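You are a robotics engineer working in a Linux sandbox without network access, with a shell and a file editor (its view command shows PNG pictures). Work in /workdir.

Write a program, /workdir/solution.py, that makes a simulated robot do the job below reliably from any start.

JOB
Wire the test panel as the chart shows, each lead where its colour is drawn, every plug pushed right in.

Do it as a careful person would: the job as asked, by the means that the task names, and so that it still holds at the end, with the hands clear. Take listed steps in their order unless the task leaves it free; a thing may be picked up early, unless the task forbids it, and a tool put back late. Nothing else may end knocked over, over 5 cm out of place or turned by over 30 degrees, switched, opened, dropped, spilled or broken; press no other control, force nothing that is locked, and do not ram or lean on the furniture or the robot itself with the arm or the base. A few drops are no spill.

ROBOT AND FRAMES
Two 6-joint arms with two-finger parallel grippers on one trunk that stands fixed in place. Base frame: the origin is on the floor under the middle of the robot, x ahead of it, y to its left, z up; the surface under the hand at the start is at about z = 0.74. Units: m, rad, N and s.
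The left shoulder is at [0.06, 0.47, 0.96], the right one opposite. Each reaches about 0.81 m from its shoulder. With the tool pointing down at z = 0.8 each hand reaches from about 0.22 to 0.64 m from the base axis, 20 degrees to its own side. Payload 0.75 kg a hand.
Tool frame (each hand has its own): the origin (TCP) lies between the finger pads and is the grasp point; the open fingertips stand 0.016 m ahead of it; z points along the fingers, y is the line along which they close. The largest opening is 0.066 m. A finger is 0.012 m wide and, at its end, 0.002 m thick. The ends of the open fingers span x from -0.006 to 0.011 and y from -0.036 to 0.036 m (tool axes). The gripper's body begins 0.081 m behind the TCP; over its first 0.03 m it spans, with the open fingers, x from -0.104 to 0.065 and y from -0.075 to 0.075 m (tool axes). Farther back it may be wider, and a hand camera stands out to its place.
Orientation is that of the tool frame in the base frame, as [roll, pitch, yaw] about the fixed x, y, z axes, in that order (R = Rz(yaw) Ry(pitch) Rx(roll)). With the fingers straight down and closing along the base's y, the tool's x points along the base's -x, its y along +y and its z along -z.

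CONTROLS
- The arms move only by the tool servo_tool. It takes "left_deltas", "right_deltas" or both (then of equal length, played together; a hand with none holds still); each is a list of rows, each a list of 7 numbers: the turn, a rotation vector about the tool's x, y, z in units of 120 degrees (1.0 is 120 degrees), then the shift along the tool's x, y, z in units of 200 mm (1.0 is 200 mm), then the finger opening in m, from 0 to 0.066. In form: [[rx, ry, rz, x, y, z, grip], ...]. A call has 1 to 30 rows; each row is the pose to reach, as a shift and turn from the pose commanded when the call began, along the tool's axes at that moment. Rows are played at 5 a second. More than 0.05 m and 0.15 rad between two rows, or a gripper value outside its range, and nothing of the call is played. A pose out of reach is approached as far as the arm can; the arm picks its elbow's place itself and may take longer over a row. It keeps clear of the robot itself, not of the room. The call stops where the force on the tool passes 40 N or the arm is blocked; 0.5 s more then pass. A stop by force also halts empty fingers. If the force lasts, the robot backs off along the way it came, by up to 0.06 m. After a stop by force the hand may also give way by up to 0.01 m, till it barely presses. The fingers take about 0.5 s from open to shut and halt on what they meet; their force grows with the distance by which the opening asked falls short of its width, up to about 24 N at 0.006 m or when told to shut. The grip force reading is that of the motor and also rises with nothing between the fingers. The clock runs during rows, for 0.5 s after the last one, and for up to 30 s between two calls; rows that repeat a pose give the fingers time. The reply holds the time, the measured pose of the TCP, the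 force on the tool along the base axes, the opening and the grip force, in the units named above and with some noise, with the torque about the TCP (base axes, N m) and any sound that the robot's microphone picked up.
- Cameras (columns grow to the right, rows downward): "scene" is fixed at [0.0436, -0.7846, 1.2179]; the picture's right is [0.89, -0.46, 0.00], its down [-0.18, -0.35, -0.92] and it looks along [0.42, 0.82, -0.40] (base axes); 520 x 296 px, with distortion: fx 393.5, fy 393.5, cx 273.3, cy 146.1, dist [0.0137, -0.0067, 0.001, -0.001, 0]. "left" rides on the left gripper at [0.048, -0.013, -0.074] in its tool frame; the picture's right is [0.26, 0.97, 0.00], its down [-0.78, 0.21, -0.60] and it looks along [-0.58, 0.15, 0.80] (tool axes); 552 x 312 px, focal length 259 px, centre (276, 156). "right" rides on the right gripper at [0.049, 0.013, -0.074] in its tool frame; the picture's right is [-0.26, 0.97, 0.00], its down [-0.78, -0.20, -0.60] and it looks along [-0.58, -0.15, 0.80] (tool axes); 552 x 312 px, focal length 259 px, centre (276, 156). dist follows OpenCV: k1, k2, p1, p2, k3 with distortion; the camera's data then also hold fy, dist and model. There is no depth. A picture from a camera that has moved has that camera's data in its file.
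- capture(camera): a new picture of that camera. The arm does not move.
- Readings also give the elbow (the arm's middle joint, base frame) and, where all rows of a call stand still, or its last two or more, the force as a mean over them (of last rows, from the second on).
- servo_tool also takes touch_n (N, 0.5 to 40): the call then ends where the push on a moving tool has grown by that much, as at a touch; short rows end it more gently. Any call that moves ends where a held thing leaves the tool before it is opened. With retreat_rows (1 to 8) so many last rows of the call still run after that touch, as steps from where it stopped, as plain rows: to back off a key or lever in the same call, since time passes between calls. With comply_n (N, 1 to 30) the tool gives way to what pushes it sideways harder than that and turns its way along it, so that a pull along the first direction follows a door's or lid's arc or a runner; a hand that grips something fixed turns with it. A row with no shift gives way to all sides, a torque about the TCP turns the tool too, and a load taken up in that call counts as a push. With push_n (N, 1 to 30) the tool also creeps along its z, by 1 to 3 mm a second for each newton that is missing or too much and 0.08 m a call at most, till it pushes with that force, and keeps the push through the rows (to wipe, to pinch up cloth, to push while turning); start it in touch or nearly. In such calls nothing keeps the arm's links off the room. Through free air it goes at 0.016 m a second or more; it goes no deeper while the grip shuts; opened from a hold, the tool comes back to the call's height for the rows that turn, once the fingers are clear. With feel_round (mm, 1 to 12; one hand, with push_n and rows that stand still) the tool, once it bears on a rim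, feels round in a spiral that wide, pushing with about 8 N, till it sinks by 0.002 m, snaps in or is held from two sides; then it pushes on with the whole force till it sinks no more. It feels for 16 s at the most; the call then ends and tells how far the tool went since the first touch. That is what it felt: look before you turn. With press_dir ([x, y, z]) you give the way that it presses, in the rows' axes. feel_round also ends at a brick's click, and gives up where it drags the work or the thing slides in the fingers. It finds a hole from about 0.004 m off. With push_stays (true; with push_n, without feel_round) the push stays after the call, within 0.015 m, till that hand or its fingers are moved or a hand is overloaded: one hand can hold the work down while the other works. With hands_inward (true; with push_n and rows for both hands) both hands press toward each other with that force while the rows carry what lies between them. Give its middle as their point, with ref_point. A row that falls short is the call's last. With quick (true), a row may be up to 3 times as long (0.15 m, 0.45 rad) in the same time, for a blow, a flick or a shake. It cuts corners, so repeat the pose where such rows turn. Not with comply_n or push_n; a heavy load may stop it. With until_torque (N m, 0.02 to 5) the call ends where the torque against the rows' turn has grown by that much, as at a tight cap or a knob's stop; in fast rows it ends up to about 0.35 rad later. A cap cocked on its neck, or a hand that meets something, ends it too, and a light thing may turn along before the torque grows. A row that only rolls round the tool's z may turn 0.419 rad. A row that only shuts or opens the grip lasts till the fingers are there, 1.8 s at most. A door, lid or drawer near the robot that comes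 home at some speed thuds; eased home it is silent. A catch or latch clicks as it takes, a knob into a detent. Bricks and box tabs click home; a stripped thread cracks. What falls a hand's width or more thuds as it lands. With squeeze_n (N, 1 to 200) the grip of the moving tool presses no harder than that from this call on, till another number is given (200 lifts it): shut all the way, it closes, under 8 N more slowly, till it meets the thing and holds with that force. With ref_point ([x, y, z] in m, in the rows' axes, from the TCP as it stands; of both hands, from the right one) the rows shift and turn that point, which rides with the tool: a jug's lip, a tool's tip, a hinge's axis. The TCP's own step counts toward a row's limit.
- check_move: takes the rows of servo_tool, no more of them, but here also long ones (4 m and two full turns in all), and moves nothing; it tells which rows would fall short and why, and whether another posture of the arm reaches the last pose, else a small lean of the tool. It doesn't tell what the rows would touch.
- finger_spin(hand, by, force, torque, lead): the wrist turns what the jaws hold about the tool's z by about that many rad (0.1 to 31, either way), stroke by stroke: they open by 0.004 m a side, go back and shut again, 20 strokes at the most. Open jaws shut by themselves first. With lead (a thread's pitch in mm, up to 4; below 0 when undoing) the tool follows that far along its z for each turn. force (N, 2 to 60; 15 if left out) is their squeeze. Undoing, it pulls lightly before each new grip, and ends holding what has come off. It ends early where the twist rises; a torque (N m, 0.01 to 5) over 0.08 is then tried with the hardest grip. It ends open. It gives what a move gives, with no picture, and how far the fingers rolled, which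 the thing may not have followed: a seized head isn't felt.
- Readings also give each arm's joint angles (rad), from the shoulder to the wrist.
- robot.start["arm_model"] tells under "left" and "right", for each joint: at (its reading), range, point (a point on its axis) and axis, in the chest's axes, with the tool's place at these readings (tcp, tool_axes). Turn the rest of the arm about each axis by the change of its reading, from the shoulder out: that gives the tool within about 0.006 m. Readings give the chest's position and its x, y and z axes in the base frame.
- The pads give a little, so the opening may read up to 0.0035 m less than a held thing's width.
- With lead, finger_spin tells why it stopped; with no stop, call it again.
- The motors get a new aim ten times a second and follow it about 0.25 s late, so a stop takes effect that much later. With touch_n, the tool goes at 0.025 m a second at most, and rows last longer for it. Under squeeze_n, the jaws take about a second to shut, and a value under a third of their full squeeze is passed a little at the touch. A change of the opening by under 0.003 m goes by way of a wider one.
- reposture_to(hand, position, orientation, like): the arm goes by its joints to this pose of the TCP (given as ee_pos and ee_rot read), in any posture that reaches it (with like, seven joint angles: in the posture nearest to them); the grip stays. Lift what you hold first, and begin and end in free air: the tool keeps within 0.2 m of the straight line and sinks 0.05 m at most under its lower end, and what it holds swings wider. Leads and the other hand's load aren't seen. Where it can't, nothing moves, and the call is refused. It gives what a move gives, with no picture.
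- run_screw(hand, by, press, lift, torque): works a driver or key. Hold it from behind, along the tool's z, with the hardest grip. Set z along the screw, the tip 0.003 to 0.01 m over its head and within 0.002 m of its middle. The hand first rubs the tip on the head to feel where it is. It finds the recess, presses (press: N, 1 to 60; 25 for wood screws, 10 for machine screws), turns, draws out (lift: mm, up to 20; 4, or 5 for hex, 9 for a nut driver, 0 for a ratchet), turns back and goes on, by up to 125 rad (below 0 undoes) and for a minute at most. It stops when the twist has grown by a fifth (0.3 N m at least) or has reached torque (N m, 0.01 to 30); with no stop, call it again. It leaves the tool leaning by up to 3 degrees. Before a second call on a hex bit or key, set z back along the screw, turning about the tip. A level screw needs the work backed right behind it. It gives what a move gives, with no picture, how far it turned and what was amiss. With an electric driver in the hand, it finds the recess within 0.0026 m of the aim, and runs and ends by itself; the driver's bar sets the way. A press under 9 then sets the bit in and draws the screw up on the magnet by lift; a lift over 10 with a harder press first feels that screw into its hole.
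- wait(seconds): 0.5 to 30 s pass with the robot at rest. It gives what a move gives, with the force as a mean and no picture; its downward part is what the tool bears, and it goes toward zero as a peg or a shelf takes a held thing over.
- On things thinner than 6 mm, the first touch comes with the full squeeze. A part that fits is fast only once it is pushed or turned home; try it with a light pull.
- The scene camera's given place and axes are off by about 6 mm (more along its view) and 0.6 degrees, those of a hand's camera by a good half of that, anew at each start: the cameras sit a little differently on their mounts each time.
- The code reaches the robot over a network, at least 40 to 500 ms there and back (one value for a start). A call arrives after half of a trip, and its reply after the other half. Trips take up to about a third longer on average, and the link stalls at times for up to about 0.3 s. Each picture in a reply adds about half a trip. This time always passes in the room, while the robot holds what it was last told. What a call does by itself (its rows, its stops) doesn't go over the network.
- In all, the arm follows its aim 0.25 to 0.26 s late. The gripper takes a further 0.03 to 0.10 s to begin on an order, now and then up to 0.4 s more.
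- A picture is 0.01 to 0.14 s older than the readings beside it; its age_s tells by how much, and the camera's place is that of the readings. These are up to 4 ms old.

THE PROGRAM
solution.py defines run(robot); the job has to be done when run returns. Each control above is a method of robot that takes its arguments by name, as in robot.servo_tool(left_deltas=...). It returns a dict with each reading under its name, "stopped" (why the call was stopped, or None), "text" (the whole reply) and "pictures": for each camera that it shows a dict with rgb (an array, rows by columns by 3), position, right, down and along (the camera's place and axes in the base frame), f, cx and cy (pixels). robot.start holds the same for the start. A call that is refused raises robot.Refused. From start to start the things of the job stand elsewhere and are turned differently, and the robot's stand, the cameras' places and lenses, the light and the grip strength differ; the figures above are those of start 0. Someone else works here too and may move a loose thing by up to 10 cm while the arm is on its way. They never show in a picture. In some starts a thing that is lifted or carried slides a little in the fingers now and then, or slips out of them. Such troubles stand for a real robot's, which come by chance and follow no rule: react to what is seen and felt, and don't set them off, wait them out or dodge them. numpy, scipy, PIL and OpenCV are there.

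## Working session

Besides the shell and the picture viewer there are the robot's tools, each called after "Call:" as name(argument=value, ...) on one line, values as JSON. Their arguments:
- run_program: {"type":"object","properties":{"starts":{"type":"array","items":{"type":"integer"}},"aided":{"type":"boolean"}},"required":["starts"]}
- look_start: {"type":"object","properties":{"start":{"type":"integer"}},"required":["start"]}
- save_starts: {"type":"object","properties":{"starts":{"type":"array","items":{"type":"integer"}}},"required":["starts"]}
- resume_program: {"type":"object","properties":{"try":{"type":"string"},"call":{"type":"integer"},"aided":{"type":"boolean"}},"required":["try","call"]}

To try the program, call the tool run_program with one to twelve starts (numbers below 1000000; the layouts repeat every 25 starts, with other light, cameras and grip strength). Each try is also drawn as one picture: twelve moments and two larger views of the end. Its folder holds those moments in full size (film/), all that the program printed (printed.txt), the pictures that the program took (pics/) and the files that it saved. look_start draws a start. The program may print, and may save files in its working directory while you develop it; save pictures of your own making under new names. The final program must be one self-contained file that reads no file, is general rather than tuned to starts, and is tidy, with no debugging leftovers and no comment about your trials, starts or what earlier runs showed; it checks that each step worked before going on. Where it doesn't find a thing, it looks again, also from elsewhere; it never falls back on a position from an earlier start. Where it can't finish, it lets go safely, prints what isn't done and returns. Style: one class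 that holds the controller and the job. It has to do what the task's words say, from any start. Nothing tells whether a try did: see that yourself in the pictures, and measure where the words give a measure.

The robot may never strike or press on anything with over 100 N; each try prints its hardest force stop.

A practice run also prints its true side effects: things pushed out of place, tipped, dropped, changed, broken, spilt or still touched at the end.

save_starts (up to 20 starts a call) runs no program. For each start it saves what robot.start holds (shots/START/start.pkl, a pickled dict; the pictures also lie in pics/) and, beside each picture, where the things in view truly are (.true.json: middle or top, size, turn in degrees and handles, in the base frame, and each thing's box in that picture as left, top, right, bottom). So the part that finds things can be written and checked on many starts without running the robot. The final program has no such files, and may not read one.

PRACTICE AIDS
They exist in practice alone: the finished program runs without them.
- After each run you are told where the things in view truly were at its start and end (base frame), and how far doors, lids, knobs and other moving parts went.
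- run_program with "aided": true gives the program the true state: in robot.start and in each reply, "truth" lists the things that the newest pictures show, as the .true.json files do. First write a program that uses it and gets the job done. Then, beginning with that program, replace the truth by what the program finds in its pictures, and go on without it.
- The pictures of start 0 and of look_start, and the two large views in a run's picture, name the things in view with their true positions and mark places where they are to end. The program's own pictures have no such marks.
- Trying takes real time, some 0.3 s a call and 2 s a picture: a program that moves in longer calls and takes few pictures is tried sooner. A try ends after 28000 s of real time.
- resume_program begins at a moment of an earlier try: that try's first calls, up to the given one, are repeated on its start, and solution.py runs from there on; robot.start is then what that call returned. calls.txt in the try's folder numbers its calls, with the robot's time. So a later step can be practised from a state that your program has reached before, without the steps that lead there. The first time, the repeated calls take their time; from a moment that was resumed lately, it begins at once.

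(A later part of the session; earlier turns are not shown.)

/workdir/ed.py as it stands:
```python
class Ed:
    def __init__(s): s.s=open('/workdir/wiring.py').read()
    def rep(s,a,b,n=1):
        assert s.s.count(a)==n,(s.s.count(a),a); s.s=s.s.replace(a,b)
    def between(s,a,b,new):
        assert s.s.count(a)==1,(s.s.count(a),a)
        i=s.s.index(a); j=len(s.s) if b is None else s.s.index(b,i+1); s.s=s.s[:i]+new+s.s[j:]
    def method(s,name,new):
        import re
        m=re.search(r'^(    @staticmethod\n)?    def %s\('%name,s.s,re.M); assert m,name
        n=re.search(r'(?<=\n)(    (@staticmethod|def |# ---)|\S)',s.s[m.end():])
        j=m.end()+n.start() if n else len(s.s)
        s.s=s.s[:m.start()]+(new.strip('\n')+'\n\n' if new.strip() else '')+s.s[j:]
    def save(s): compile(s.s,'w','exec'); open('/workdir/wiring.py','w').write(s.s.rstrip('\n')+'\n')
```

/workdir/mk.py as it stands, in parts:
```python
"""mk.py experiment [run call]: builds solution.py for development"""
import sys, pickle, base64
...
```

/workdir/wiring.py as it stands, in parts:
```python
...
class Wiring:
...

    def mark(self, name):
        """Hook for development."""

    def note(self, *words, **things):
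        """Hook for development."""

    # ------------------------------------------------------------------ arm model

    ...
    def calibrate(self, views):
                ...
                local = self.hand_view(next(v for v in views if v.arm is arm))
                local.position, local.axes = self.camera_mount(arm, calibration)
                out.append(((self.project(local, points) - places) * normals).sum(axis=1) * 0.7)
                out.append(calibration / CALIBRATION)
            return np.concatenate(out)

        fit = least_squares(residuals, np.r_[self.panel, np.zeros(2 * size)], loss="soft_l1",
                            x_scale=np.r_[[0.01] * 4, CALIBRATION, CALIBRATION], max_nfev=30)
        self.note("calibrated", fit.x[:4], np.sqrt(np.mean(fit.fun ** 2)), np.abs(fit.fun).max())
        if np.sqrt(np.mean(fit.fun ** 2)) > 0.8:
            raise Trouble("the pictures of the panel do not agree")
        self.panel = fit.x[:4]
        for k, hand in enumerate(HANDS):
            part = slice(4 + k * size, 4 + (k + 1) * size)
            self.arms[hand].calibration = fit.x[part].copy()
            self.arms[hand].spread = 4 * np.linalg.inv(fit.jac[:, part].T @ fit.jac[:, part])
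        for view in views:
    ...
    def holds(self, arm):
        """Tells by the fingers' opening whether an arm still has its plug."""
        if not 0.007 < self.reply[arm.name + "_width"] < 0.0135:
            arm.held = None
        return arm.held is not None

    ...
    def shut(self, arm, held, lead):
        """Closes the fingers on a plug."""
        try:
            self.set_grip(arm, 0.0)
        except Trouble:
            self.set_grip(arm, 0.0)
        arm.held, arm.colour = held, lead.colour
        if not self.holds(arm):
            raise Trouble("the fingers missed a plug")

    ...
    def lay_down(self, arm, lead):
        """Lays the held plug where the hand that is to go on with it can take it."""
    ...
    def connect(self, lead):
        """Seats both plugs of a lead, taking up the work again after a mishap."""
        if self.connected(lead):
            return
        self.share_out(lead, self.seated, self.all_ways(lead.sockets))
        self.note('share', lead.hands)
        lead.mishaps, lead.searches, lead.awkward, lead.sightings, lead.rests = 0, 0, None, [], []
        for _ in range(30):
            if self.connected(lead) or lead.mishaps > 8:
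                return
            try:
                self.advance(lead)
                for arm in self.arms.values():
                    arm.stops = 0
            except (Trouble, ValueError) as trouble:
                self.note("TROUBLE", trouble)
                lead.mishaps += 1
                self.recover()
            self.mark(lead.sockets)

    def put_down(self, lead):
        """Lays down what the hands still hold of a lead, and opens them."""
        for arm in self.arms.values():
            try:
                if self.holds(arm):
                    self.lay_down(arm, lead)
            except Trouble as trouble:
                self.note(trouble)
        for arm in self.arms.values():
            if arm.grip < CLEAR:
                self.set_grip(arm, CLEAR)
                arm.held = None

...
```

View /workdir/v/a.png

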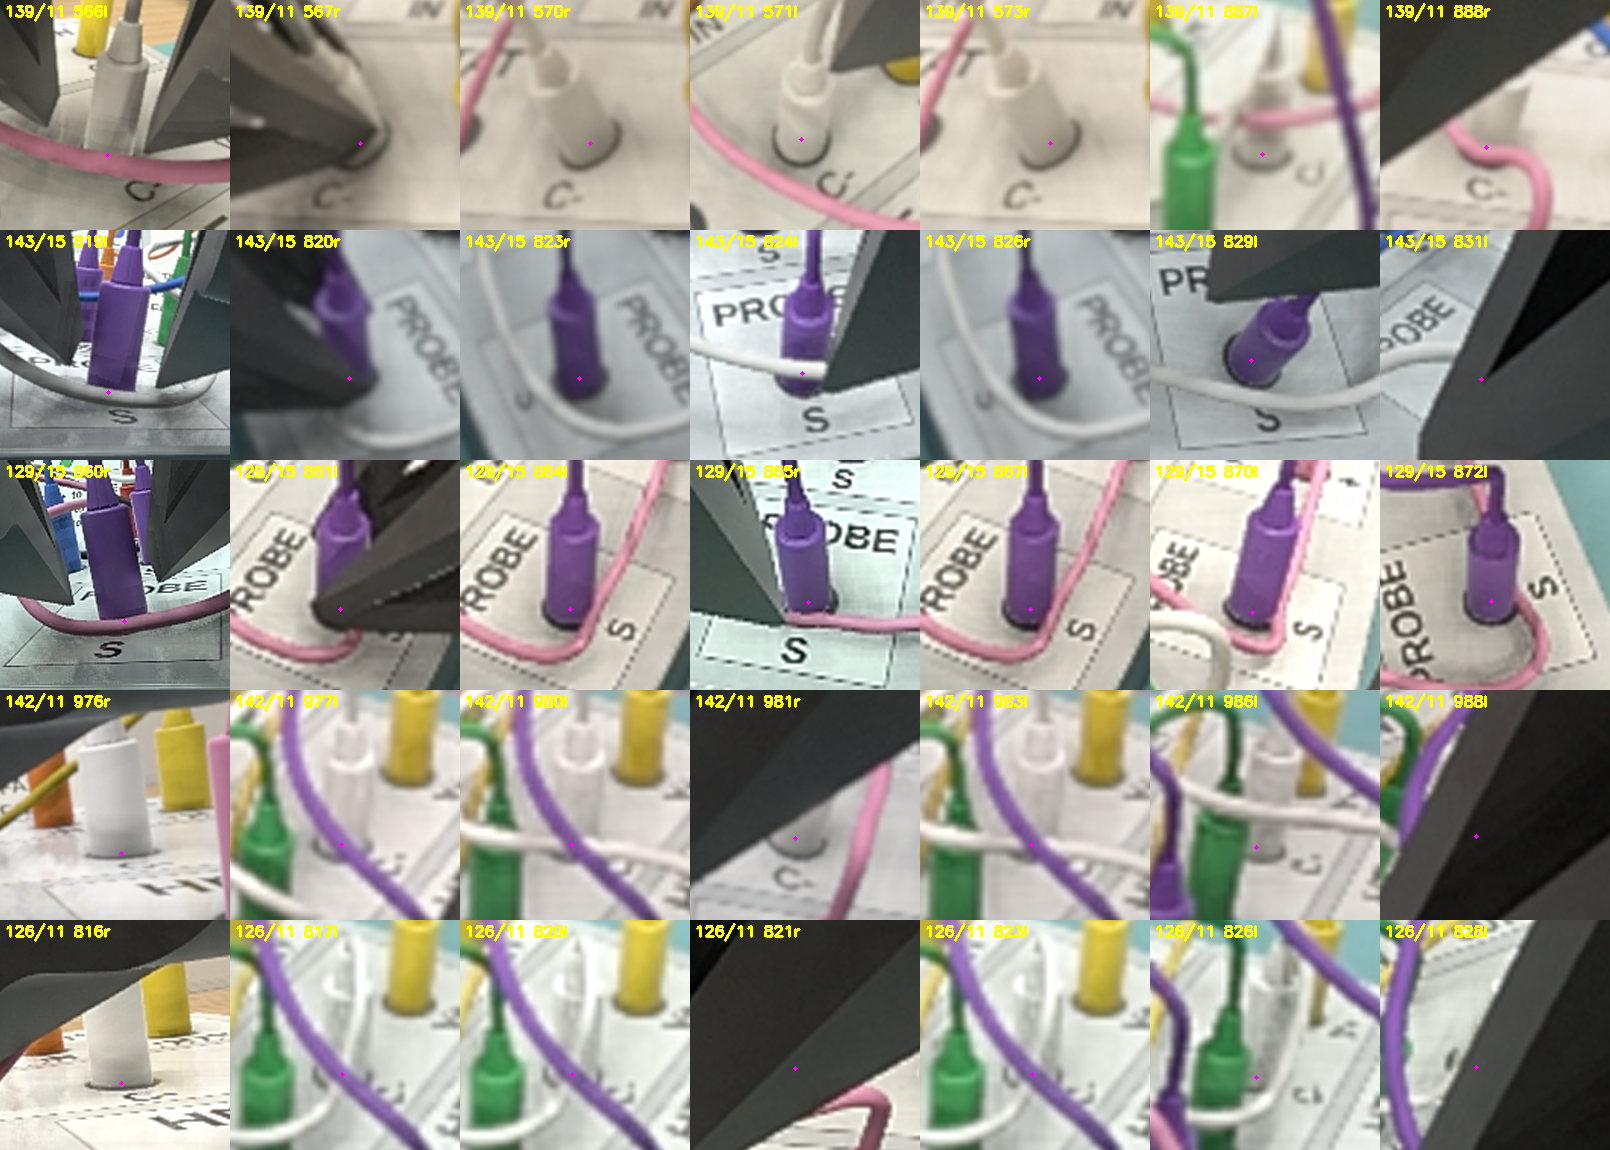

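```bash
cd /workdir; cat > strip.py <<'EOF'
"""builds the final solution.py from wiring.py"""
import re, ast
s=open('wiring.py').read()
s=s.replace('''    def mark(self, name):
        """Hook for development."""

    def note(self, *words, **things):
        """Hook for development."""

''','')
s=re.sub(r'^ *self\.(note|mark)\(.*\)\n','',s,flags=re.M)
s=s.replace('except (Trouble, ValueError) as trouble:\n                lead.mishaps','except (Trouble, ValueError):\n                lead.mishaps')
s=s.replace('except Trouble as trouble:\n                if not remaining','except Trouble:\n                if not remaining')
s=s.replace('except (Trouble, ValueError) as trouble:\n                if not remaining','except (Trouble, ValueError):\n                if not remaining')
ast.parse(s); assert 'self.note' not in s and 'self.mark(' not in s
open('solution.py','w').write(s)
EOF
python - <<'EOF'
from ed import Ed
e=Ed()
e.rep('''            try:
                if self.holds(arm):
                    self.lay_down(arm, lead)
            except Trouble as trouble:
                self.note(trouble)
''','''            if self.holds(arm):
                with suppress(Trouble, ValueError):
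                    self.lay_down(arm, lead)
''')
e.save()
EOF
python strip.py; wc -l solution.py; awk 'length>120' solution.py | wc -l; python -m pyflakes solution.py 2>&1 | head; sed -n '/def find_rings/,/def park/p' solution.py
```

```text
2490 solution.py
32
python3.13: No module named pyflakes
    def find_rings(self, view):
        """Centres and long diameters of dark ellipses on a light ground."""
        grey = cv2.resize(view.grey, None, fx=2, fy=2, interpolation=cv2.INTER_CUBIC)
        shade = grey / (cv2.morphologyEx(grey, cv2.MORPH_CLOSE, np.ones((75, 75), np.uint8)) + 5)
        rings = []
        for level in (0.6, 0.45, 0.75):
            outlines, tree = cv2.findContours((shade < level).astype(np.uint8),
                                              cv2.RETR_CCOMP, cv2.CHAIN_APPROX_NONE)
            for outline, links in zip(outlines, tree[0] if outlines else []):
                if links[3] >= 0 or len(outline) < 24:
                    continue
                (u, v), (short, long), _ = cv2.fitEllipse(outline)
                ring = np.array([u / 2 - 0.25, v / 2 - 0.25, long / 2])
                if 6 < short and long < min(100, 3.5 * short) \
                        and abs(cv2.contourArea(outline) / (np.pi * short * long / 4) - 1) < 0.035 \
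                        and all(np.linalg.norm(ring[:2] - other[:2]) > 3 for other in rings):
                    rings.append(ring)
        return np.array(rings).reshape(-1, 3)

    @staticmethod
    def match_layout(flat, pixels, slack, tolerance):
        """Matches spots to the sockets: their numbers, their pixels and the mapping, or None.

        flat holds the spots as complex numbers, roughly to the panel's scale and turn.
        """
        layout = SOCKETS @ [1, 1j, 0]
        pairs = np.array([(a, b) for a in range(len(layout)) for b in range(len(layout))
                          if 0 < abs(layout[a] - layout[b]) < 0.08])
        guesses = {}
        for i, j in zip(*np.triu_indices(len(flat), 1)):
            factor = (flat[j] - flat[i]) / (layout[pairs[:, 1]] - layout[pairs[:, 0]])
            likely = (np.abs(np.log(np.abs(factor))) < slack) & (np.abs(np.angle(factor)) < 0.9)
            for k, a in zip(factor[likely], pairs[likely, 0]):
                gaps = np.abs((flat[i] + k * (layout - layout[a]))[:, None] - flat)
                hits = np.where(gaps.min(axis=1) < 0.011 * abs(k))[0]
                if len(hits) >= 6:
                    guesses[tuple(hits), tuple(gaps.argmin(axis=1)[hits])] = len(hits)
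        fits = []
        for numbers, which in sorted(guesses, key=guesses.get)[-40:]:
            mapping = cv2.findHomography(SOCKETS[list(numbers), :2], pixels[list(which)])[0]
            if mapping is not None:
                uv = cv2.perspectiveTransform(SOCKETS[None, :, :2], mapping)[0]
                gaps = np.linalg.norm(uv[:, None] - pixels, axis=2)
                hits = np.where(gaps.min(axis=1) < tolerance)[0]
                if len(set(gaps.argmin(axis=1)[hits])) == len(hits):
                    fits.append((hits, pixels[gaps.argmin(axis=1)[hits]], uv))
        fits.sort(key=lambda fit: -len(fit[0]))
        if not fits or len(fits[0][0]) < 7:
            return None
        numbers, places, uv = fits[0]
        if any(len(other[0]) == len(numbers) and np.abs(other[2] - uv)[numbers].max() > 10
               for other in fits[1:]):
            return None
        return fits[0]

    def match_rings(self, view):
        """Tells which sockets a picture shows: their numbers and their pixels."""
        rings = self.find_rings(view)
        rays = self.rays(view, rings[:, :2])
        level = view.position[2] + rays[:, 2] * 2 * RING * view.f / rings[:, 2]
        pixels = rings[(rays[:, 2] < -0.2) & (np.abs(level - 0.8) < 0.09), :2]
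        match = self.match_layout(self.on_level(view, pixels, 0.8)[0] @ [1, 1j, 0], pixels, 0.3, 1.5)
        return match and match[:2]

    def finger_outline(self, views):
        """Pixels on the edges of the open fingers' ends, each with the edge that it lies on."""
        light = np.percentile([view.grey for view in views], 80, axis=0).astype(np.float32)
        light = cv2.GaussianBlur(np.minimum(light, 170), (0, 0), 0.7)
        local = self.hand_view(views[0])
        edges = [(FINGER[a] * [1, side, 1], FINGER[a + 1] * [1, side, 1], side)
                 for side in (-1, 1) for a in range(3)]
        shares = (np.linspace(0.45, 0.92, 8), np.linspace(0.25, 0.75, 5), np.linspace(0.08, 0.55, 8))
        points = np.array([a + s * (b - a) for k, (a, b, _) in enumerate(edges) for s in shares[k % 3]])
        along = np.array([self.project(local, b) - self.project(local, a)
                          for k, (a, b, _) in enumerate(edges) for _ in shares[k % 3]])
        normals = unit(along[:, ::-1] * [1, -1]) * -np.sign(points[:, 1:2])
        grid = np.arange(-0.012, 0.0121, 0.001)
        shifts = np.array(np.meshgrid(grid, grid[6:-6], grid)).reshape(3, -1).T
        uv = self.project(local, points - shifts[:, None])
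        contrast = (sample(light, uv + 2 * normals) - sample(light, uv - 2 * normals)).mean(axis=1)
        uv = uv[contrast.argmax()]
        steps = np.arange(-5, 5.01, 0.25)
        slope = np.gradient(sample(light, uv[:, None] + steps[:, None] * normals[:, None]), axis=1)
        weights = np.maximum(slope - 0.5 * slope.max(axis=1, keepdims=True), 0) + 1e-9
        places = uv + normals * (weights @ steps / weights.sum(axis=1))[:, None]
        return points, normals, places

    def calibrate(self, views):
        """Fits the panel's place and both arms' errors to the sockets and fingers seen."""
        outlines = {hand: self.finger_outline([v for v in views if v.arm.name == hand])
                    for hand in HANDS}
        size = len(CALIBRATION)

        def residuals(x):
            out = []
            for k, hand in enumerate(HANDS):
                arm, calibration = self.arms[hand], x[4 + k * size:4 + (k + 1) * size]
                for view in views:
                    if view.arm is arm and view.rings:
                        view.position, view.axes = self.camera_at(arm, view.q, calibration)
                        uv = self.project(view, self.on_panel(SOCKETS[view.rings[0]], x[:4]))
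                        out.append((uv - view.rings[1]).ravel() * 3 / np.sqrt(len(uv)))
                points, normals, places = outlines[hand]
                local = self.hand_view(next(v for v in views if v.arm is arm))
                local.position, local.axes = self.camera_mount(arm, calibration)
                out.append(((self.project(local, points) - places) * normals).sum(axis=1) * 0.7)
                out.append(calibration / CALIBRATION)
            return np.concatenate(out)

        fit = least_squares(residuals, np.r_[self.panel, np.zeros(2 * size)], loss="soft_l1",
                            x_scale=np.r_[[0.01] * 4, CALIBRATION, CALIBRATION], max_nfev=30)
        self.note("calibrated", fit.x[:4], np.sqrt(np.mean(fit.fun ** 2)), np.abs(fit.fun).max())
        if np.sqrt(np.mean(fit.fun ** 2)) > 0.8:
            raise Trouble("the pictures of the panel do not agree")
        self.panel = fit.x[:4]
        for k, hand in enumerate(HANDS):
            part = slice(4 + k * size, 4 + (k + 1) * size)
            self.arms[hand].calibration = fit.x[part].copy()
            self.arms[hand].spread = 4 * np.linalg.inv(fit.jac[:, part].T @ fit.jac[:, part])
        for view in views:
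            view.position, view.axes = self.camera_at(view.arm, view.q)
            if view.rings:
                self.place_view(view, self.on_panel(SOCKETS[view.rings[0]]), view.rings[1],
                                np.diag([0.002] * 3 + [0.01] * 3) ** 2)

    def place_view(self, view, points, uv, spread, start=None):
        """Shifts a picture's camera so that known points fall on their pixels."""
        shift, prior = np.zeros(6) if start is None else start, np.linalg.inv(spread)
        for softness in (4.0, 2.0, 1.0, 0.5, 0.4, 0.4):
            base = self.project(view, points, shift)
            jacobian = np.stack([(self.project(view, points, shift + d) - base).ravel() / 1e-5
                                 for d in np.eye(6) * 1e-5], axis=1)
            gaps = np.linalg.norm(uv - base, axis=1)
            weights = np.repeat(1 / (1 + (gaps / softness) ** 2) ** 2, 2) / (0.6 * softness) ** 2
            information = jacobian.T * weights @ jacobian + prior
            shift += np.linalg.solve(information,
                                     jacobian.T * weights @ (uv - base).ravel() - prior @ shift)
        view.position, view.axes = view.position + shift[:3], turn(shift[3:]) @ view.axes
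        return shift, np.linalg.inv(information), gaps < 0.9

    def face_points(self):
        x, y = np.meshgrid(*(np.arange(-half, half, TEXEL) for half in FACE), indexing="ij")
        return np.stack([x, y, np.zeros_like(x)], axis=-1)

    def learn_texture(self, views):
        """Joins the pictures to a flat map of the panel's print, and picks marks on it."""
        points = self.on_panel(self.face_points())
        layers, weights = [], []
        for view in views:
            uv = self.project(view, points)
            flat = sample(view.grey, uv)
            free = cv2.erode((self.inside(view, uv) & (sample(
                self.finger_mask(view).astype(np.float32), uv) == 0)).astype(np.uint8), np.ones((9, 9)))
            paper = cv2.GaussianBlur(cv2.morphologyEx(flat, cv2.MORPH_CLOSE, np.ones((41, 41))), (0, 0), 6)
            layers.append(flat / (paper + 1))
            sight = view.position - points
            weights.append(free * (sight[..., 2] / np.linalg.norm(sight, axis=2) ** 3) ** 2)
        layers, weights = np.array(layers), np.array(weights)
        order = layers.argsort(axis=0)
        share = np.take_along_axis(weights, order, 0).cumsum(axis=0)
        median = np.take_along_axis(np.take_along_axis(layers, order, 0),
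                                    (share >= share[-1] / 2).argmax(axis=0)[None], 0)
        weights = weights * np.exp(-((layers - median) / 0.25) ** 2)
        total = weights.sum(axis=0)
        self.texture = np.where(total > 0, (layers * weights).sum(axis=0) / (total + 1e-12),
                                1).astype(np.float32)
        usable = cv2.erode((total > 0).astype(np.uint8), np.ones((37, 37)), borderValue=0)
        for socket in SOCKETS:
            cv2.circle(usable, tuple(int(v) for v in ((socket[:2] + FACE) / TEXEL)[::-1]), 24, 0, -1)
        corners = cv2.goodFeaturesToTrack(cv2.GaussianBlur(self.texture, (0, 0), 1.5), 70, 0.04, 20,
                                          mask=usable, blockSize=17)[:, 0, ::-1]
        self.marks = np.vstack([SOCKETS, np.c_[corners * TEXEL - FACE, np.zeros(len(corners))]])

    def match_marks(self, view, reach):
        """Finds the panel's marks within some pixels of where they are expected."""
        height, width = view.grey.shape
        corners = np.array([[0, 0], [0.05, 0], [0.05, 0.05], [0, 0.05]])
        centre = np.clip(((self.on_level(view, [width / 2, height / 8], self.panel[2])[0]
                           - self.panel[:3]) @ about_z(self.panel[3]))[:2], -FACE, FACE)
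        local = (self.on_panel(np.c_[corners + centre, np.zeros(4)]) - view.position) @ view.axes
        plane = np.c_[(local[1] - local[0]) / 0.05, (local[3] - local[0]) / 0.05, local[0]]
        plane = plane @ [[0, TEXEL, -FACE[0] - centre[0]], [TEXEL, 0, -FACE[1] - centre[1]], [0, 0, 1]]
        lens = np.array([[3 * view.f, 0, 3 * view.centre[0] + 1], [0, 3 * view.f, 3 * view.centre[1] + 1],
                         [0, 0, 1]])
        drawn = cv2.warpPerspective(self.texture, lens @ plane, (3 * width, 3 * height), borderValue=1)
        drawn = cv2.GaussianBlur(cv2.resize(drawn, (width, height), interpolation=cv2.INTER_AREA), (0, 0), 0.8)
        grey = cv2.GaussianBlur(view.grey, (0, 0), 0.6)
        covered = self.finger_mask(view)
        points, places = [], []
        for number, point in enumerate(self.on_panel(self.marks)):
            sight = view.position - point
            depth = -sight @ view.axes[:, 2]
            if number in self.seated or depth < 0.04 or sight[2] < 0.2 * np.linalg.norm(sight):
                continue
            uv = self.project(view, point)
            box = self.project(view, point + 0.009 * np.array([[1, 0, 0], [0, 1, 0], [0.7, 0.7, 0], [0.7, -0.7, 0]]))
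            a, b = np.clip(np.abs(box - uv).max(axis=0), 5, 26).astype(int)
            u, v = np.round(uv).astype(int)
            if not (a < u < width - a - 1 and b < v < height - b - 1) \
                    or covered[v - b:v + b + 1, u - a:u + a + 1].mean() > 0.1:
                continue
            left, top = max(u - a - reach, 0), max(v - b - reach, 0)
            score = cv2.matchTemplate(grey[top:v + b + reach + 1, left:u + a + reach + 1],
                                      drawn[v - b:v + b + 1, u - a:u + a + 1], cv2.TM_CCOEFF_NORMED)
            _, best, _, (i, j) = cv2.minMaxLoc(score)
            if best > 0.72 and 0 < i < score.shape[1] - 1 and 0 < j < score.shape[0] - 1:
                patch = score[j - 1:j + 2, i - 1:i + 2]
                slope = np.array([patch[1, 2] - patch[1, 0], patch[2, 1] - patch[0, 1]]) / 2
                cross = (patch[2, 2] + patch[0, 0] - patch[0, 2] - patch[2, 0]) / 4
                bend = np.array([[patch[1, 2] + patch[1, 0] - 2 * best, cross],
                                 [cross, patch[2, 1] + patch[0, 1] - 2 * best]]) - 1e-4 * np.eye(2)
                fine = np.clip(-np.linalg.solve(bend, slope), -1, 1)
                points.append(point)
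                places.append(uv + [left + i + a - u, top + j + b - v] + fine)
        return np.array(points).reshape(-1, 3), np.array(places).reshape(-1, 2)

    def fix_on_panel(self, view):
        """Places a picture by the panel's print, and lets the arm's model learn from it."""
        arm = view.arm
        guess = (view.position, view.axes)
        columns = []
        for change in np.diag(CALIBRATION * 1e-3):
            position, axes = self.camera_at(arm, view.q, arm.calibration + change)
            columns.append(np.r_[position - guess[0], turn_of(axes @ guess[1].T)] / change.max())
        jacobian = np.array(columns).T
        spread = jacobian @ arm.spread @ jacobian.T + np.diag([0.0015] * 3 + [0.007] * 3) ** 2
        points, uv = next(filter(None, (self.agreeing_marks(view, reach, 4 * spread) for reach in (14, 32))), ([], []))
        start = np.r_[view.position - guess[0], turn_of(view.axes @ guess[1].T)]
        view.position, view.axes = guess
        if not len(points):
            return False
        shift, remaining, good = self.place_view(view, points, uv, spread, start)
        if good.sum() < max(3, 0.6 * len(good)):
            view.position, view.axes = guess
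            return False
        gain = arm.spread @ jacobian.T @ np.linalg.inv(spread)
        trust = min(1, 12 / (shift @ np.linalg.solve(spread, shift)))
        arm.calibration = arm.calibration + 0.5 * trust * gain @ shift
        arm.spread = arm.spread - 0.3 * trust * gain @ (spread - remaining) @ gain.T
        self.note("fix", arm.name, good.sum(), len(points), 1000 * shift[:3], np.degrees(shift[3:]),
                  np.sqrt(np.mean((self.project(view, points) - uv) ** 2)))
        return True

    def agreeing_marks(self, view, reach, spread):
        """Turns a picture's camera onto the marks found within a reach; gives those that agree, or None."""
        guess = (view.position, view.axes)
        points, uv = self.match_marks(view, reach)
        gaps = uv - self.project(view, points)
        votes = np.linalg.norm(gaps[:, None] - gaps, axis=2) < 4
        if len(points) >= 4 and votes.sum(axis=1).max() >= 4:
            agreed = votes[votes.sum(axis=1).argmax()]
            ray = unit(self.rays(view, uv[agreed])).mean(axis=0)
            view.axes = turn(np.cross(ray, unit(points[agreed] - view.position).mean(axis=0))) @ view.axes
            self.place_view(view, points, uv, spread)
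            points, uv = self.match_marks(view, 4)
            if len(points) >= 4:
                self.place_view(view, points, uv, spread)
                good = np.linalg.norm(self.project(view, points) - uv, axis=1) < 1.2
                if good.sum() >= max(4, 0.55 * len(good)):
                    return points[good], uv[good]
        view.position, view.axes = guess
        return None

    def fix_by_few(self, view):
        """Places a picture as the last one was, corrected by whatever marks it shows."""
        position, axes = self.tool(view.arm)
        offset, mounting = self.camera_mount(view.arm)
        view.position, view.axes = guess = position + axes @ offset, axes @ mounting
        points, uv = self.match_marks(view, 9)
        if len(points) >= 2:
            good = self.place_view(view, points, uv, np.diag([0.001] * 3 + [0.004] * 3) ** 2)[2]
            self.note("few", view.arm.name, good.sum(), len(good), 1000 * (view.position - guess[0]))
            if good.sum() >= max(2, 0.6 * len(good)):
                return True
        view.position, view.axes = guess
        return False

    def follow_panel(self, view):
        """Searches a picture for the panel, if it should show it well; tells if it has found it moved."""
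        marks = self.on_panel(self.marks)
        if (~self.hidden(view, marks + 0.001 * UP) & (unit(view.position - marks)[:, 2] > 0.3)).sum() < 12:
            return False
        cell, old, guess = 4 * TEXEL, self.panel, (view.position, view.axes)
        x, y = np.meshgrid(*(np.arange(-half - 0.14, half + 0.14, cell / 2) for half in FACE), indexing="ij")
        points = self.on_panel(np.stack([x, y, 0 * x], axis=-1))
        seen = ~self.hidden(view, points + 0.001 * UP) & (unit(view.position - points)[..., 2] > 0.25)
        flat = sample(view.grey, self.project(view, points))
        flat /= cv2.morphologyEx(flat, cv2.MORPH_CLOSE, np.ones((21, 21))) + 20

        def detail(image, scale):
            image = cv2.resize(image, None, fx=scale, fy=scale, interpolation=cv2.INTER_AREA)
            return cv2.GaussianBlur(image, (0, 0), 1) - cv2.GaussianBlur(image, (0, 0), 4)

        flat = detail(flat, 0.5) * cv2.erode(cv2.resize(seen.astype(np.float32), None, fx=0.5, fy=0.5), np.ones((5, 5)))
        pattern, guesses = np.pad(detail(self.texture, 0.25), 20), []
        for yaw in range(-30, 31, 2):
            spin = cv2.getRotationMatrix2D((np.array(pattern.shape[::-1]) - 1) / 2, yaw, 1)
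            score = cv2.matchTemplate(flat, cv2.warpAffine(pattern, spin, pattern.shape[::-1]), cv2.TM_CCORR)
            shift = (np.unravel_index(score.argmax(), score.shape) - (np.array(score.shape) - 1) / 2) * cell
            guesses.append((score.max(), np.r_[self.on_panel(np.r_[shift, 0]), old[3] + np.radians(yaw)]))
        found = []
        for _, self.panel in sorted(guesses, key=lambda guess: -guess[0])[:3]:
            match = self.agreeing_marks(view, 14, np.diag([0.004] * 3 + [0.03] * 3) ** 2)
            view.position, view.axes = guess
            if match and len(match[0]) >= 9:
                found.append(((match[0] - self.panel[:3]) @ about_z(self.panel[3]), match[1]))
        self.panel = old
        if found:
            local, uv = max(found, key=lambda match: len(match[0]))
            self.panel = old + np.insert(least_squares(lambda x: (self.project(
                view, self.on_panel(local, old + np.insert(x, 2, 0))) - uv).ravel(), np.zeros(3)).x, 2, 0)
            self.note("PANEL MOVED", self.panel - old, len(uv))
            if self.fix_on_panel(view):
                return True
        self.panel = old
        return False

    def park(self, arm):Traceback (most recent call last):
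  File "/workdir/strip.py", line 15, in <module>
    ast.parse(s); assert 'self.note' not in s and 'self.mark(' not in s
                         ^^^^^^^^^^^^^^^^^^^^^^^^^^^^^^^^^^^^^^^^^^^^^^
AssertionError
```

```bash
cd /workdir && cat strip.py && cat mk.py && wc -l wiring.py && grep -n "self.note\|self.mark\|self.peek\|Hook" wiring.py
```

```text
"""builds the final solution.py from wiring.py"""
import re, ast
s=open('wiring.py').read()
s=s.replace('''    def mark(self, name):
        """Hook for development."""

    def note(self, *words, **things):
        """Hook for development."""

''','')
s=re.sub(r'^ *self\.(note|mark)\(.*\)\n','',s,flags=re.M)
s=s.replace('except (Trouble, ValueError) as trouble:\n                lead.mishaps','except (Trouble, ValueError):\n                lead.mishaps')
s=s.replace('except Trouble as trouble:\n                if not remaining','except Trouble:\n                if not remaining')
s=s.replace('except (Trouble, ValueError) as trouble:\n                if not remaining','except (Trouble, ValueError):\n                if not remaining')
ast.parse(s); assert 'self.note' not in s and 'self.mark(' not in s
open('solution.py','w').write(s)
"""mk.py experiment [run call]: builds solution.py for development"""
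import sys, pickle, base64
s=open('wiring.py').read()+open('dev/harness.py').read()+open('dev/lib1.py').read()+open(f'dev/{sys.argv[1]}.py').read()
if len(sys.argv)>2:
    d=pickle.load(open(f'runs/{sys.argv[2]}/log.pkl','rb')); print(sorted(d['states']))
    s+='\nBLOB = %r\n'%base64.b64encode(d['states'][int(sys.argv[3])]).decode()
open('solution.py','w').write(s)
2331 wiring.py
147:        self.marks = None
159:        """Hook for development."""
162:        """Hook for development."""
597:        self.note("calibrated", fit.x[:4], np.sqrt(np.mean(fit.fun ** 2)), np.abs(fit.fun).max())
657:        self.marks = np.vstack([SOCKETS, np.c_[corners * TEXEL - FACE, np.zeros(len(corners))]])
675:        for number, point in enumerate(self.on_panel(self.marks)):
725:        self.note("fix", arm.name, good.sum(), len(points), 1000 * shift[:3], np.degrees(shift[3:]),
757:            self.note("few", view.arm.name, good.sum(), len(good), 1000 * (view.position - guess[0]))
765:        marks = self.on_panel(self.marks)
797:            self.note("PANEL MOVED", self.panel - old, len(uv))
826:            self.note("glance", arm.name, view.rings and view.rings[0])
1144:        self.note("flat", 1000 * rise, plug.axis[2], plug.merit, plug.support, flat.merit, flat.support)
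1228:                self.note("stock", lead.sockets, [(p.middle.round(3).tolist(), float(round(p.merit, 2))) for p in plugs[:3] if p.merit > 0.2])
1248:                self.note("found", [(p.middle.round(3).tolist(), p.axis.round(2).tolist(), p.merits.round(2).tolist(), p.support.round(2).tolist()) for p in plugs[:3]])
1614:        self.note("hold", arm.name, 1000 * fit.tip, self.angle_of(fit), fit.support, fit.tone, "was", 1000 * held.tip, self.angle_of(held), fits[0].merit, shift(fit, held))
1634:            self.note("lost", seen.middle, seen.merit, seen.support)
1655:            self.note("plug", plug.middle, plug.axis, plug.support, plug.merit, 1000 * (plug.middle - before.middle), "miss", 1000 * miss)
1703:                self.note("withdraw", arm.name, back, share, self.tool_at(arm, paths[arm.name][-1])[0] - position, self.tool_at(arm, paths[arm.name][-1])[1][:, 2])
1717:            self.note("pick", lead.sockets, grasp.arm.name, grasp.cost, self.angle_of(grasp), grasp.axes[:, 2])
1774:        self.note("lay", arm.name, cost, plug.middle, plug.axis, axes[:, 2], axes @ arm.held.axis, len(options))
1878:                self.note("in air", plug.middle, plug.axis, plug.merits, plug.support, "cable", 1000 * (plug.cable - plug.middle))
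1886:        self.note("air grasp", arm.name, grasp.cost, self.angle_of(grasp), grasp.axis[1], grasp.axes[:, 2], self.cable_room(arm, grasp.plug, grasp.position, grasp.axes))
1928:                self.note("pulled", pull, 1000 * self.tip_from(arm, number), self.reply[arm.name + "_ft_force"])
1950:            self.note("no stereo", [view.fixed for view in views])
1957:        self.note("stereo", 1000 * held.tip, self.angle_of(held), plug.support, "moved", 1000 * (held.tip - arm.held.tip))
1977:        self.note("hover", 1000 * tip, 1000 * miss, 1000 * tolerance)
1985:        self.note("dip", 1000 * self.tip_from(arm, number), self.reply[arm.name + "_ft_force"])
1998:        self.note("rub", 1000 * self.tip_from(arm, number), self.reply[arm.name + "_ft_force"])
2018:                self.note("skim", 1000 * self.tip_from(arm, number))
2039:            self.note("push", push, 1000 * tip, self.reply[arm.name + "_ft_force"])
2051:        self.note("pull", 1000 * self.tip_from(arm, number), self.reply[arm.name + "_ft_force"])
2067:        self.note("SEAT", number, view.arm.name, view.fixed, 1000 * rises[scores.argmax()], scores.max(), scores[rises > 0.0016].max() - scores[rises < 0.0011].max())
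2079:            self.note("tug", np.abs(shift).max())
2081:        self.note("tug unseen", before.fixed, after.fixed)
2105:                self.note("HOOKED")
2126:        self.note("insert", number, arm.name, azimuth)
2143:                self.note("other lookout")
2150:                    self.note("BLOCKED")
2162:            self.note("PROUD")
2217:        self.note('share', lead.hands)
2227:                self.note("TROUBLE", trouble)
2230:            self.mark(lead.sockets)
2281:            self.note("inspect", number, merits[number].round(2), bareness, self.pops, "doubt", self.doubts[number], doubt)
2297:                self.note("TROUBLE", trouble)
```

```bash
cd /workdir && cat > strip.py <<'EOF'
"""builds the final solution.py from wiring.py"""
import re, ast
s=open('wiring.py').read()
s=s.replace('''    def mark(self, name):
        """Hook for development."""

    def note(self, *words, **things):
        """Hook for development."""

''','')
tree=ast.parse(s)
drop=set()
for n in ast.walk(tree):
    if isinstance(n,ast.Expr) and isinstance(n.value,ast.Call) and isinstance(n.value.func,ast.Attribute) and n.value.func.attr in('note','mark') and getattr(n.value.func.value,'id','')=='self':
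        drop|=set(range(n.lineno,n.end_lineno+1))
s=''.join(l for i,l in enumerate(s.splitlines(True),1) if i not in drop)
# "as trouble" that is no longer used
tree=ast.parse(s); lines=s.splitlines(True)
for n in ast.walk(tree):
    if isinstance(n,ast.ExceptHandler) and n.name and not any(isinstance(m,ast.Name) and m.id==n.name for b in n.body for m in ast.walk(b)):
        lines[n.lineno-1]=lines[n.lineno-1].replace(' as '+n.name,'')
s=''.join(lines)
ast.parse(s); assert 'self.note' not in s and 'self.mark(' not in s and 'Hook for' not in s
open('solution.py','w').write(s)
EOF
python strip.py && wc -l solution.py && cat > lint.py <<'EOF'
import ast,sys,builtins
s=open('solution.py').read(); t=ast.parse(s)
for i,l in enumerate(s.splitlines(),1):
    if len(l)>120: print('long',i,len(l))
loads={n.id for n in ast.walk(t) if isinstance(n,ast.Name) and isinstance(n.ctx,ast.Load)}
attrs={n.attr for n in ast.walk(t) if isinstance(n,ast.Attribute) and isinstance(n.ctx,ast.Load)}
glob=set()
for n in t.body:
    if isinstance(n,(ast.Import,ast.ImportFrom)):
        for a in n.names:
            nm=(a.asname or a.name).split('.')[0]; glob.add(nm)
            if nm not in loads: print('unused import',nm)
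    if isinstance(n,ast.Assign):
        for m in ast.walk(n.targets[0]):
            if isinstance(m,ast.Name):
                glob.add(m.id)
                if m.id not in loads: print('unused const',m.id)
    if isinstance(n,(ast.FunctionDef,ast.ClassDef)):
        glob.add(n.name)
        if n.name not in loads and n.name!='run': print('unused top',n.name)
for f in ast.walk(t):
    if isinstance(f,ast.FunctionDef):
        if f.name not in attrs and f.name not in loads and f.name not in('run','__init__'): print('unused def',f.name)
        st={n.id:n.lineno for n in ast.walk(f) if isinstance(n,ast.Name) and isinstance(n.ctx,ast.Store)}
        ld={n.id for n in ast.walk(f) if isinstance(n,ast.Name) and isinstance(n.ctx,ast.Load)}
        args={a.arg for g in ast.walk(f) if isinstance(g,(ast.FunctionDef,ast.Lambda)) for a in g.args.args+g.args.kwonlyargs+[x for x in (g.args.vararg,g.args.kwarg) if x]}
        for k,v in st.items():
            if k not in ld and k!='_': print('unused local',f.name,k,v)
        for a in f.args.args:
            if a.arg not in ld and a.arg not in('self','_'): print('unused arg',f.name,a.arg)
for c in t.body:
    if isinstance(c,ast.ClassDef):
        for f in c.body:
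            if isinstance(f,ast.FunctionDef):
                st={n.id for n in ast.walk(f) if isinstance(n,ast.Name) and isinstance(n.ctx,ast.Store)}
                args={a.arg for g in ast.walk(f) if isinstance(g,(ast.FunctionDef,ast.Lambda)) for a in g.args.args+g.args.kwonlyargs+[x for x in (g.args.vararg,g.args.kwarg) if x]}
                inner={g.name for g in ast.walk(f) if isinstance(g,ast.FunctionDef)}|{g.name for g in ast.walk(f) if isinstance(g,ast.ExceptHandler)}
                for n in ast.walk(f):
                    if isinstance(n,ast.Name) and isinstance(n.ctx,ast.Load) and n.id not in st|args|inner|glob and not hasattr(builtins,n.id): print('UNDEFINED',f.name,n.id,n.lineno)
stores={n.attr for n in ast.walk(t) if isinstance(n,ast.Attribute) and isinstance(n.ctx,ast.Store)}
print('attrs stored never read',stores-attrs)
kw={k.arg for n in ast.walk(t) if isinstance(n,ast.Call) and getattr(n.func,'id','') in('SimpleNamespace','Record','Bag') for k in n.keywords}
print('fields never read',kw-attrs)
EOF
python lint.py; grep -n "print(" solution.py; grep -n "#" solution.py | head -80
```

```text
2286 solution.py
long 1345 124
long 1368 121
long 1399 126
long 1645 122
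long 1713 122
long 1822 121
unused local match_layout places 529
unused local take before 1627
attrs stored never read set()
fields never read {None}
2272:            print(f"Gave up: {trouble}.")
2278:                print(f"The {arm.name} hand is not parked: {trouble}.")
2281:        print(f"Not done: sockets {wanting} (counted from the far left) have no plug pushed right in." if wanting
20:# The panel, in its own frame: x away from its front, y to the left, z = 0 on its face.
29:# The space kept free for the chart behind the panel: its front at the face's level, half width, top.
32:# A plug, by the distance from the tip of its pin.
36:# Points of its outline: distance from the tip, radius, angle round the axis, end (or 0), weight.
47:# The outline of an open finger's end in the tool frame.
51:# The hand's parts, each from one cross-section to another: x from, x to, y from, y to, z.
58:# The place between the pads where a barrel is held, and the openings used round a plug.
61:# How far from a plug the hand first stops to look at it.
63:# The angle in degrees between plug and fingers at which a straight cable grazes the gripper's motor.
65:# The range of that angle in which a plug can be put into a socket.
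67:# The height over the panel's face at which the hands clear the cables.
69:# The cost of a way that is barred.
71:# How far apart the rear ends of a lead's plugs may be held.
73:# How strongly the pictures must speak for a plug standing out before it is put in afresh.
76:# How far each joint's command leads its reading: at rest, and more or less while it turns.
79:# How far each joint gives way under a torque, in rad per N m.
81:# Spread of the joint offsets, the wrist's flex and the camera's mount.
158:    # ------------------------------------------------------------------ arm model
271:    # --------------------------------------------------------------------- motion
403:    # -------------------------------------------------------------------- cameras
469:    # ---------------------------------------------------------------------- panel
843:    # ---------------------------------------------------------------------- chart
913:    # ---------------------------------------------------------------------- plugs
1244:    # ------------------------------------------------------------------- planning
1548:    # ------------------------------------------------------------------- grasping
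1917:    # ------------------------------------------------------------------ inserting
2127:    # ------------------------------------------------------------------------ job
```

```bash
cd /workdir && sed -n 1,200p wiring.py
```

```text
"""Wires the test panel as its chart shows, using the two hand cameras."""
from contextlib import suppress
from itertools import islice, product
from types import SimpleNamespace

import cv2
import numpy as np
from scipy.linalg import block_diag
from scipy.optimize import least_squares
from scipy.spatial import cKDTree
from scipy.spatial.transform import Rotation

HANDS = ("left", "right")
UP = np.array([0.0, 0.0, 1.0])
JOINTS = [0, 1, 3, 4, 5, 6]
OPEN = 0.066
EASY = np.array([0, 0, 0, 0, 1, 0])
MARGINS = np.array([0.15, 0.1, 0.15, 0.15, 0.15, 0.15])

# The panel, in its own frame: x away from its front, y to the left, z = 0 on its face.
SOCKETS = np.array([[0.056 * row, 0.038 * k, 0.0]
                    for row, ks in ((1, (3, 2, 0.5, -0.5, -2, -3)),
                                    (0, (3, 2, 1, 0, -1, -2, -3)),
                                    (-1, (3, 2, 0, -2, -3))) for k in ks])
RING = 0.0075
FACE = np.array([0.088, 0.142])
PANEL_HEIGHT = 0.042
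TEXEL = 0.0005
# The space kept free for the chart behind the panel: its front at the face's level, half width, top.
CHART = (0.135, 0.19, 0.19)

# A plug, by the distance from the tip of its pin.
PIN, BARREL, PLUG = 0.0155, 0.042, 0.052
RADIUS = 0.0059
MIDDLE = (PIN + BARREL) / 2
# Points of its outline: distance from the tip, radius, angle round the axis, end (or 0), weight.
OUTLINE = np.array(
    [[s, r, side * np.pi / 2, 0, weight] for side in (-1, 1) for s, r, weight in
     [(s, RADIUS, 1.0) for s in np.linspace(PIN + 0.002, BARREL - 0.002, 8)]
     + [(s, 0.0018, 0.4) for s in (0.005, 0.009, 0.013)]
     + [(BARREL + 0.01 * s, 0.0039 - 0.0012 * s, 0.6) for s in (0.25, 0.55, 0.85)]]
    + [[s, RADIUS - 0.0002, angle, end, 1.0] for s, end in ((PIN, -1), (BARREL, 1))
       for angle in (-1.05, -0.85, -0.65, 0.65, 0.85, 1.05)]
    + [[PIN, RADIUS - 0.0002, angle, -1, 0.7] for angle in (-0.45, 0.45)]
    + [[0.0, 0.0004, angle, -1, 1.0] for angle in (-0.3, 0.3)])

# The outline of an open finger's end in the tool frame.
FINGER = np.array([[0.016, 0.0504, -0.02], [0.0091, 0.0332, 0.016],
                   [-0.0008, 0.0329, 0.0155], [-0.0133, 0.0362, -0.02]])

# The hand's parts, each from one cross-section to another: x from, x to, y from, y to, z.
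FINGER_PARTS = [((-0.001, 0.009, 0, 0.002, 0.016), (-0.025, 0.027, 0.003, 0.021, -0.045)),
                ((-0.025, 0.025, 0.004, 0.022, -0.056), (-0.02, 0.02, 0.006, 0.026, -0.08))]
BODY_PARTS = [((-0.023, 0.023, -0.075, 0.075, -0.081), (-0.023, 0.023, -0.075, 0.075, -0.103)),
              ((-0.03, 0.03, -0.025, 0.025, -0.12), (-0.03, 0.03, -0.03, 0.03, -0.22)),
              ((-0.098, -0.055, -0.026, 0.026, -0.095), (-0.105, -0.06, -0.026, 0.026, -0.125)),
              ((0.047, 0.062, -0.022, 0.022, -0.073), (0.05, 0.065, -0.022, 0.022, -0.092))]
# The place between the pads where a barrel is held, and the openings used round a plug.
PINCH = np.array([0.004, 0.0, 0.0098])
AROUND, CLEAR = 0.03, 0.022
# How far from a plug the hand first stops to look at it.
APPROACH = 0.045
# The angle in degrees between plug and fingers at which a straight cable grazes the gripper's motor.
GRAZING = 44
# The range of that angle in which a plug can be put into a socket.
USABLE = (20, 63)
# The height over the panel's face at which the hands clear the cables.
ABOVE = 0.15
# The cost of a way that is barred.
BARRED = 20
# How far apart the rear ends of a lead's plugs may be held.
SPAN = 0.22
# How strongly the pictures must speak for a plug standing out before it is put in afresh.
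DOUBT = 3

# How far each joint's command leads its reading: at rest, and more or less while it turns.
LEAD = np.array([0.0, -0.006, 0.0, -0.002, -0.002, 0.0, 0.002, 0.0125, 0.007, 0.004, 0.004, 0.002])
LEAD_SPREAD = np.array([0.001, 0.004, 0.003, 0.006, 0.004, 0.006, 0.001, 0.003, 0.002, 0.002, 0.002, 0.001])
# How far each joint gives way under a torque, in rad per N m.
SOFTNESS = np.array([0.006, 0.0065, 0.004, 0.008, 0.008, 0.008])
# Spread of the joint offsets, the wrist's flex and the camera's mount.
CALIBRATION = np.array([0.025, 0.008, 0.008, 0.06, 0.05, 0.05, 0.012, 0.015, 0.003]
                       + [0.004] * 3 + [0.005] * 3)


def unit(v):
    return v / np.linalg.norm(v, axis=-1, keepdims=True)


def turn(vector):
    return cv2.Rodrigues(np.asarray(vector, float))[0]


def turn_of(matrix):
    return Rotation.from_matrix(matrix).as_rotvec()


def about_z(a):
    c, s = np.cos(a), np.sin(a)
    return np.array([[c, -s, 0], [s, c, 0], [0, 0, 1]])


def about_y(a):
    c, s = np.cos(a), np.sin(a)
    return np.array([[c, 0, s], [0, 1, 0], [-s, 0, c]])


def leaning(azimuth, tilt, camera_up=False):
    """Tool axes with the fingers tilted from straight down toward an azimuth (degrees)."""
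    axes = about_z(np.radians(azimuth)) @ about_y(np.pi - np.radians(tilt))
    return axes @ about_z(np.pi) if camera_up else axes


def sample(image, uv):
    """Bilinear samples of an image at an array of pixel places."""
    flat = np.asarray(uv, np.float32).reshape(-1, 2)
    count = len(flat)
    flat = np.pad(flat, ((0, -count % 256), (0, 0))).reshape(-1, 256, 2)
    out = cv2.remap(image, flat, None, cv2.INTER_LINEAR, borderMode=cv2.BORDER_REPLICATE)
    return out.reshape((-1,) + image.shape[2:])[:count].reshape(uv.shape[:-1] + image.shape[2:])


def skin(parts):
    """Points about a centimetre apart on the surface of parts of the hand."""
    points = []
    for first, last in np.array(parts):
        levels = int(abs(last[4] - first[4]) / 0.011) + 2
        for level, (x0, x1, y0, y1, z) in enumerate(np.linspace(first, last, levels)):
            xs, ys = (np.linspace(a, b, int((b - a) / 0.012) + 2) for a, b in ((x0, x1), (y0, y1)))
            points += [(x, y, z) for x in xs for y in ys
                       if level == 0 or x in (xs[0], xs[-1]) or y in (ys[0], ys[-1])]
    return np.array(points)


class Trouble(Exception):
    """A step did not work out."""


class Wiring:
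    def __init__(self, robot):
        self.robot = robot
        self.reply = robot.start
        self.arms = {hand: self.describe_arm(hand) for hand in HANDS}
        self.panel = None
        self.chart = None
        self.texture = None
        self.marks = None
        self.leads = []
        self.seated = {}
        self.doubts = {}
        self.redone = []
        self.cluttered = set()
        self.snaps = 0
        self.pops = 0
        self.random = np.random.default_rng(0)
        self.skins = skin(FINGER_PARTS), skin(BODY_PARTS)

    def mark(self, name):
        """Hook for development."""

    def note(self, *words, **things):
        """Hook for development."""

    # ------------------------------------------------------------------ arm model

    def describe_arm(self, hand):
        start = self.robot.start
        model = start["arm_model"][hand]
        points = np.array(model["point"])
        upper = points[3] - points[1]
        arm = SimpleNamespace(
            name=hand, side=-model["axis"][0][2], limits=np.array(model["range"])[JOINTS].T,
            shoulder=points[1] + np.round(start["chest position"], 3),
            upper=np.linalg.norm(upper), fore=np.linalg.norm(points[5] - points[3]),
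            hand=np.linalg.norm(model["tcp"] - points[5]),
            bend=np.arctan2(np.cross(UP, upper) @ model["axis"][1], upper[2]) - model["at"][1],
            calibration=np.zeros(len(CALIBRATION)), spread=np.diag(CALIBRATION ** 2),
            lead=LEAD.copy(), lead_spread=np.diag(LEAD_SPREAD ** 2), drift=np.zeros(6), grip=OPEN,
            white=np.ones(3, np.float32), held=None, colour=None, stops=0)
        position, axes = self.reading(arm)
        picture = start["pictures"][hand]
        arm.mount = (axes.T @ (picture["position"] - position), axes.T @ self.camera_axes(picture))
        arm.q = np.array(model["at"])[JOINTS]
        arm.command = (position, axes)
        return arm

    def reading(self, arm):
        return (np.array(self.reply[arm.name + "_ee_pos"]),
                Rotation.from_euler("xyz", self.reply[arm.name + "_ee_rot"]).as_matrix())

    @staticmethod
    def camera_axes(picture):
        u, _, v = np.linalg.svd(np.array([picture[k] for k in ("right", "down", "along")]).T)
        return u @ v

    @staticmethod
    def links(arm, q):
        """Elbow, wrist and TCP, and the axes of the forearm, the wrist and the tool."""
        waist = about_z(-arm.side * q[0])
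        fore = waist @ about_y(q[1] + q[2])
```

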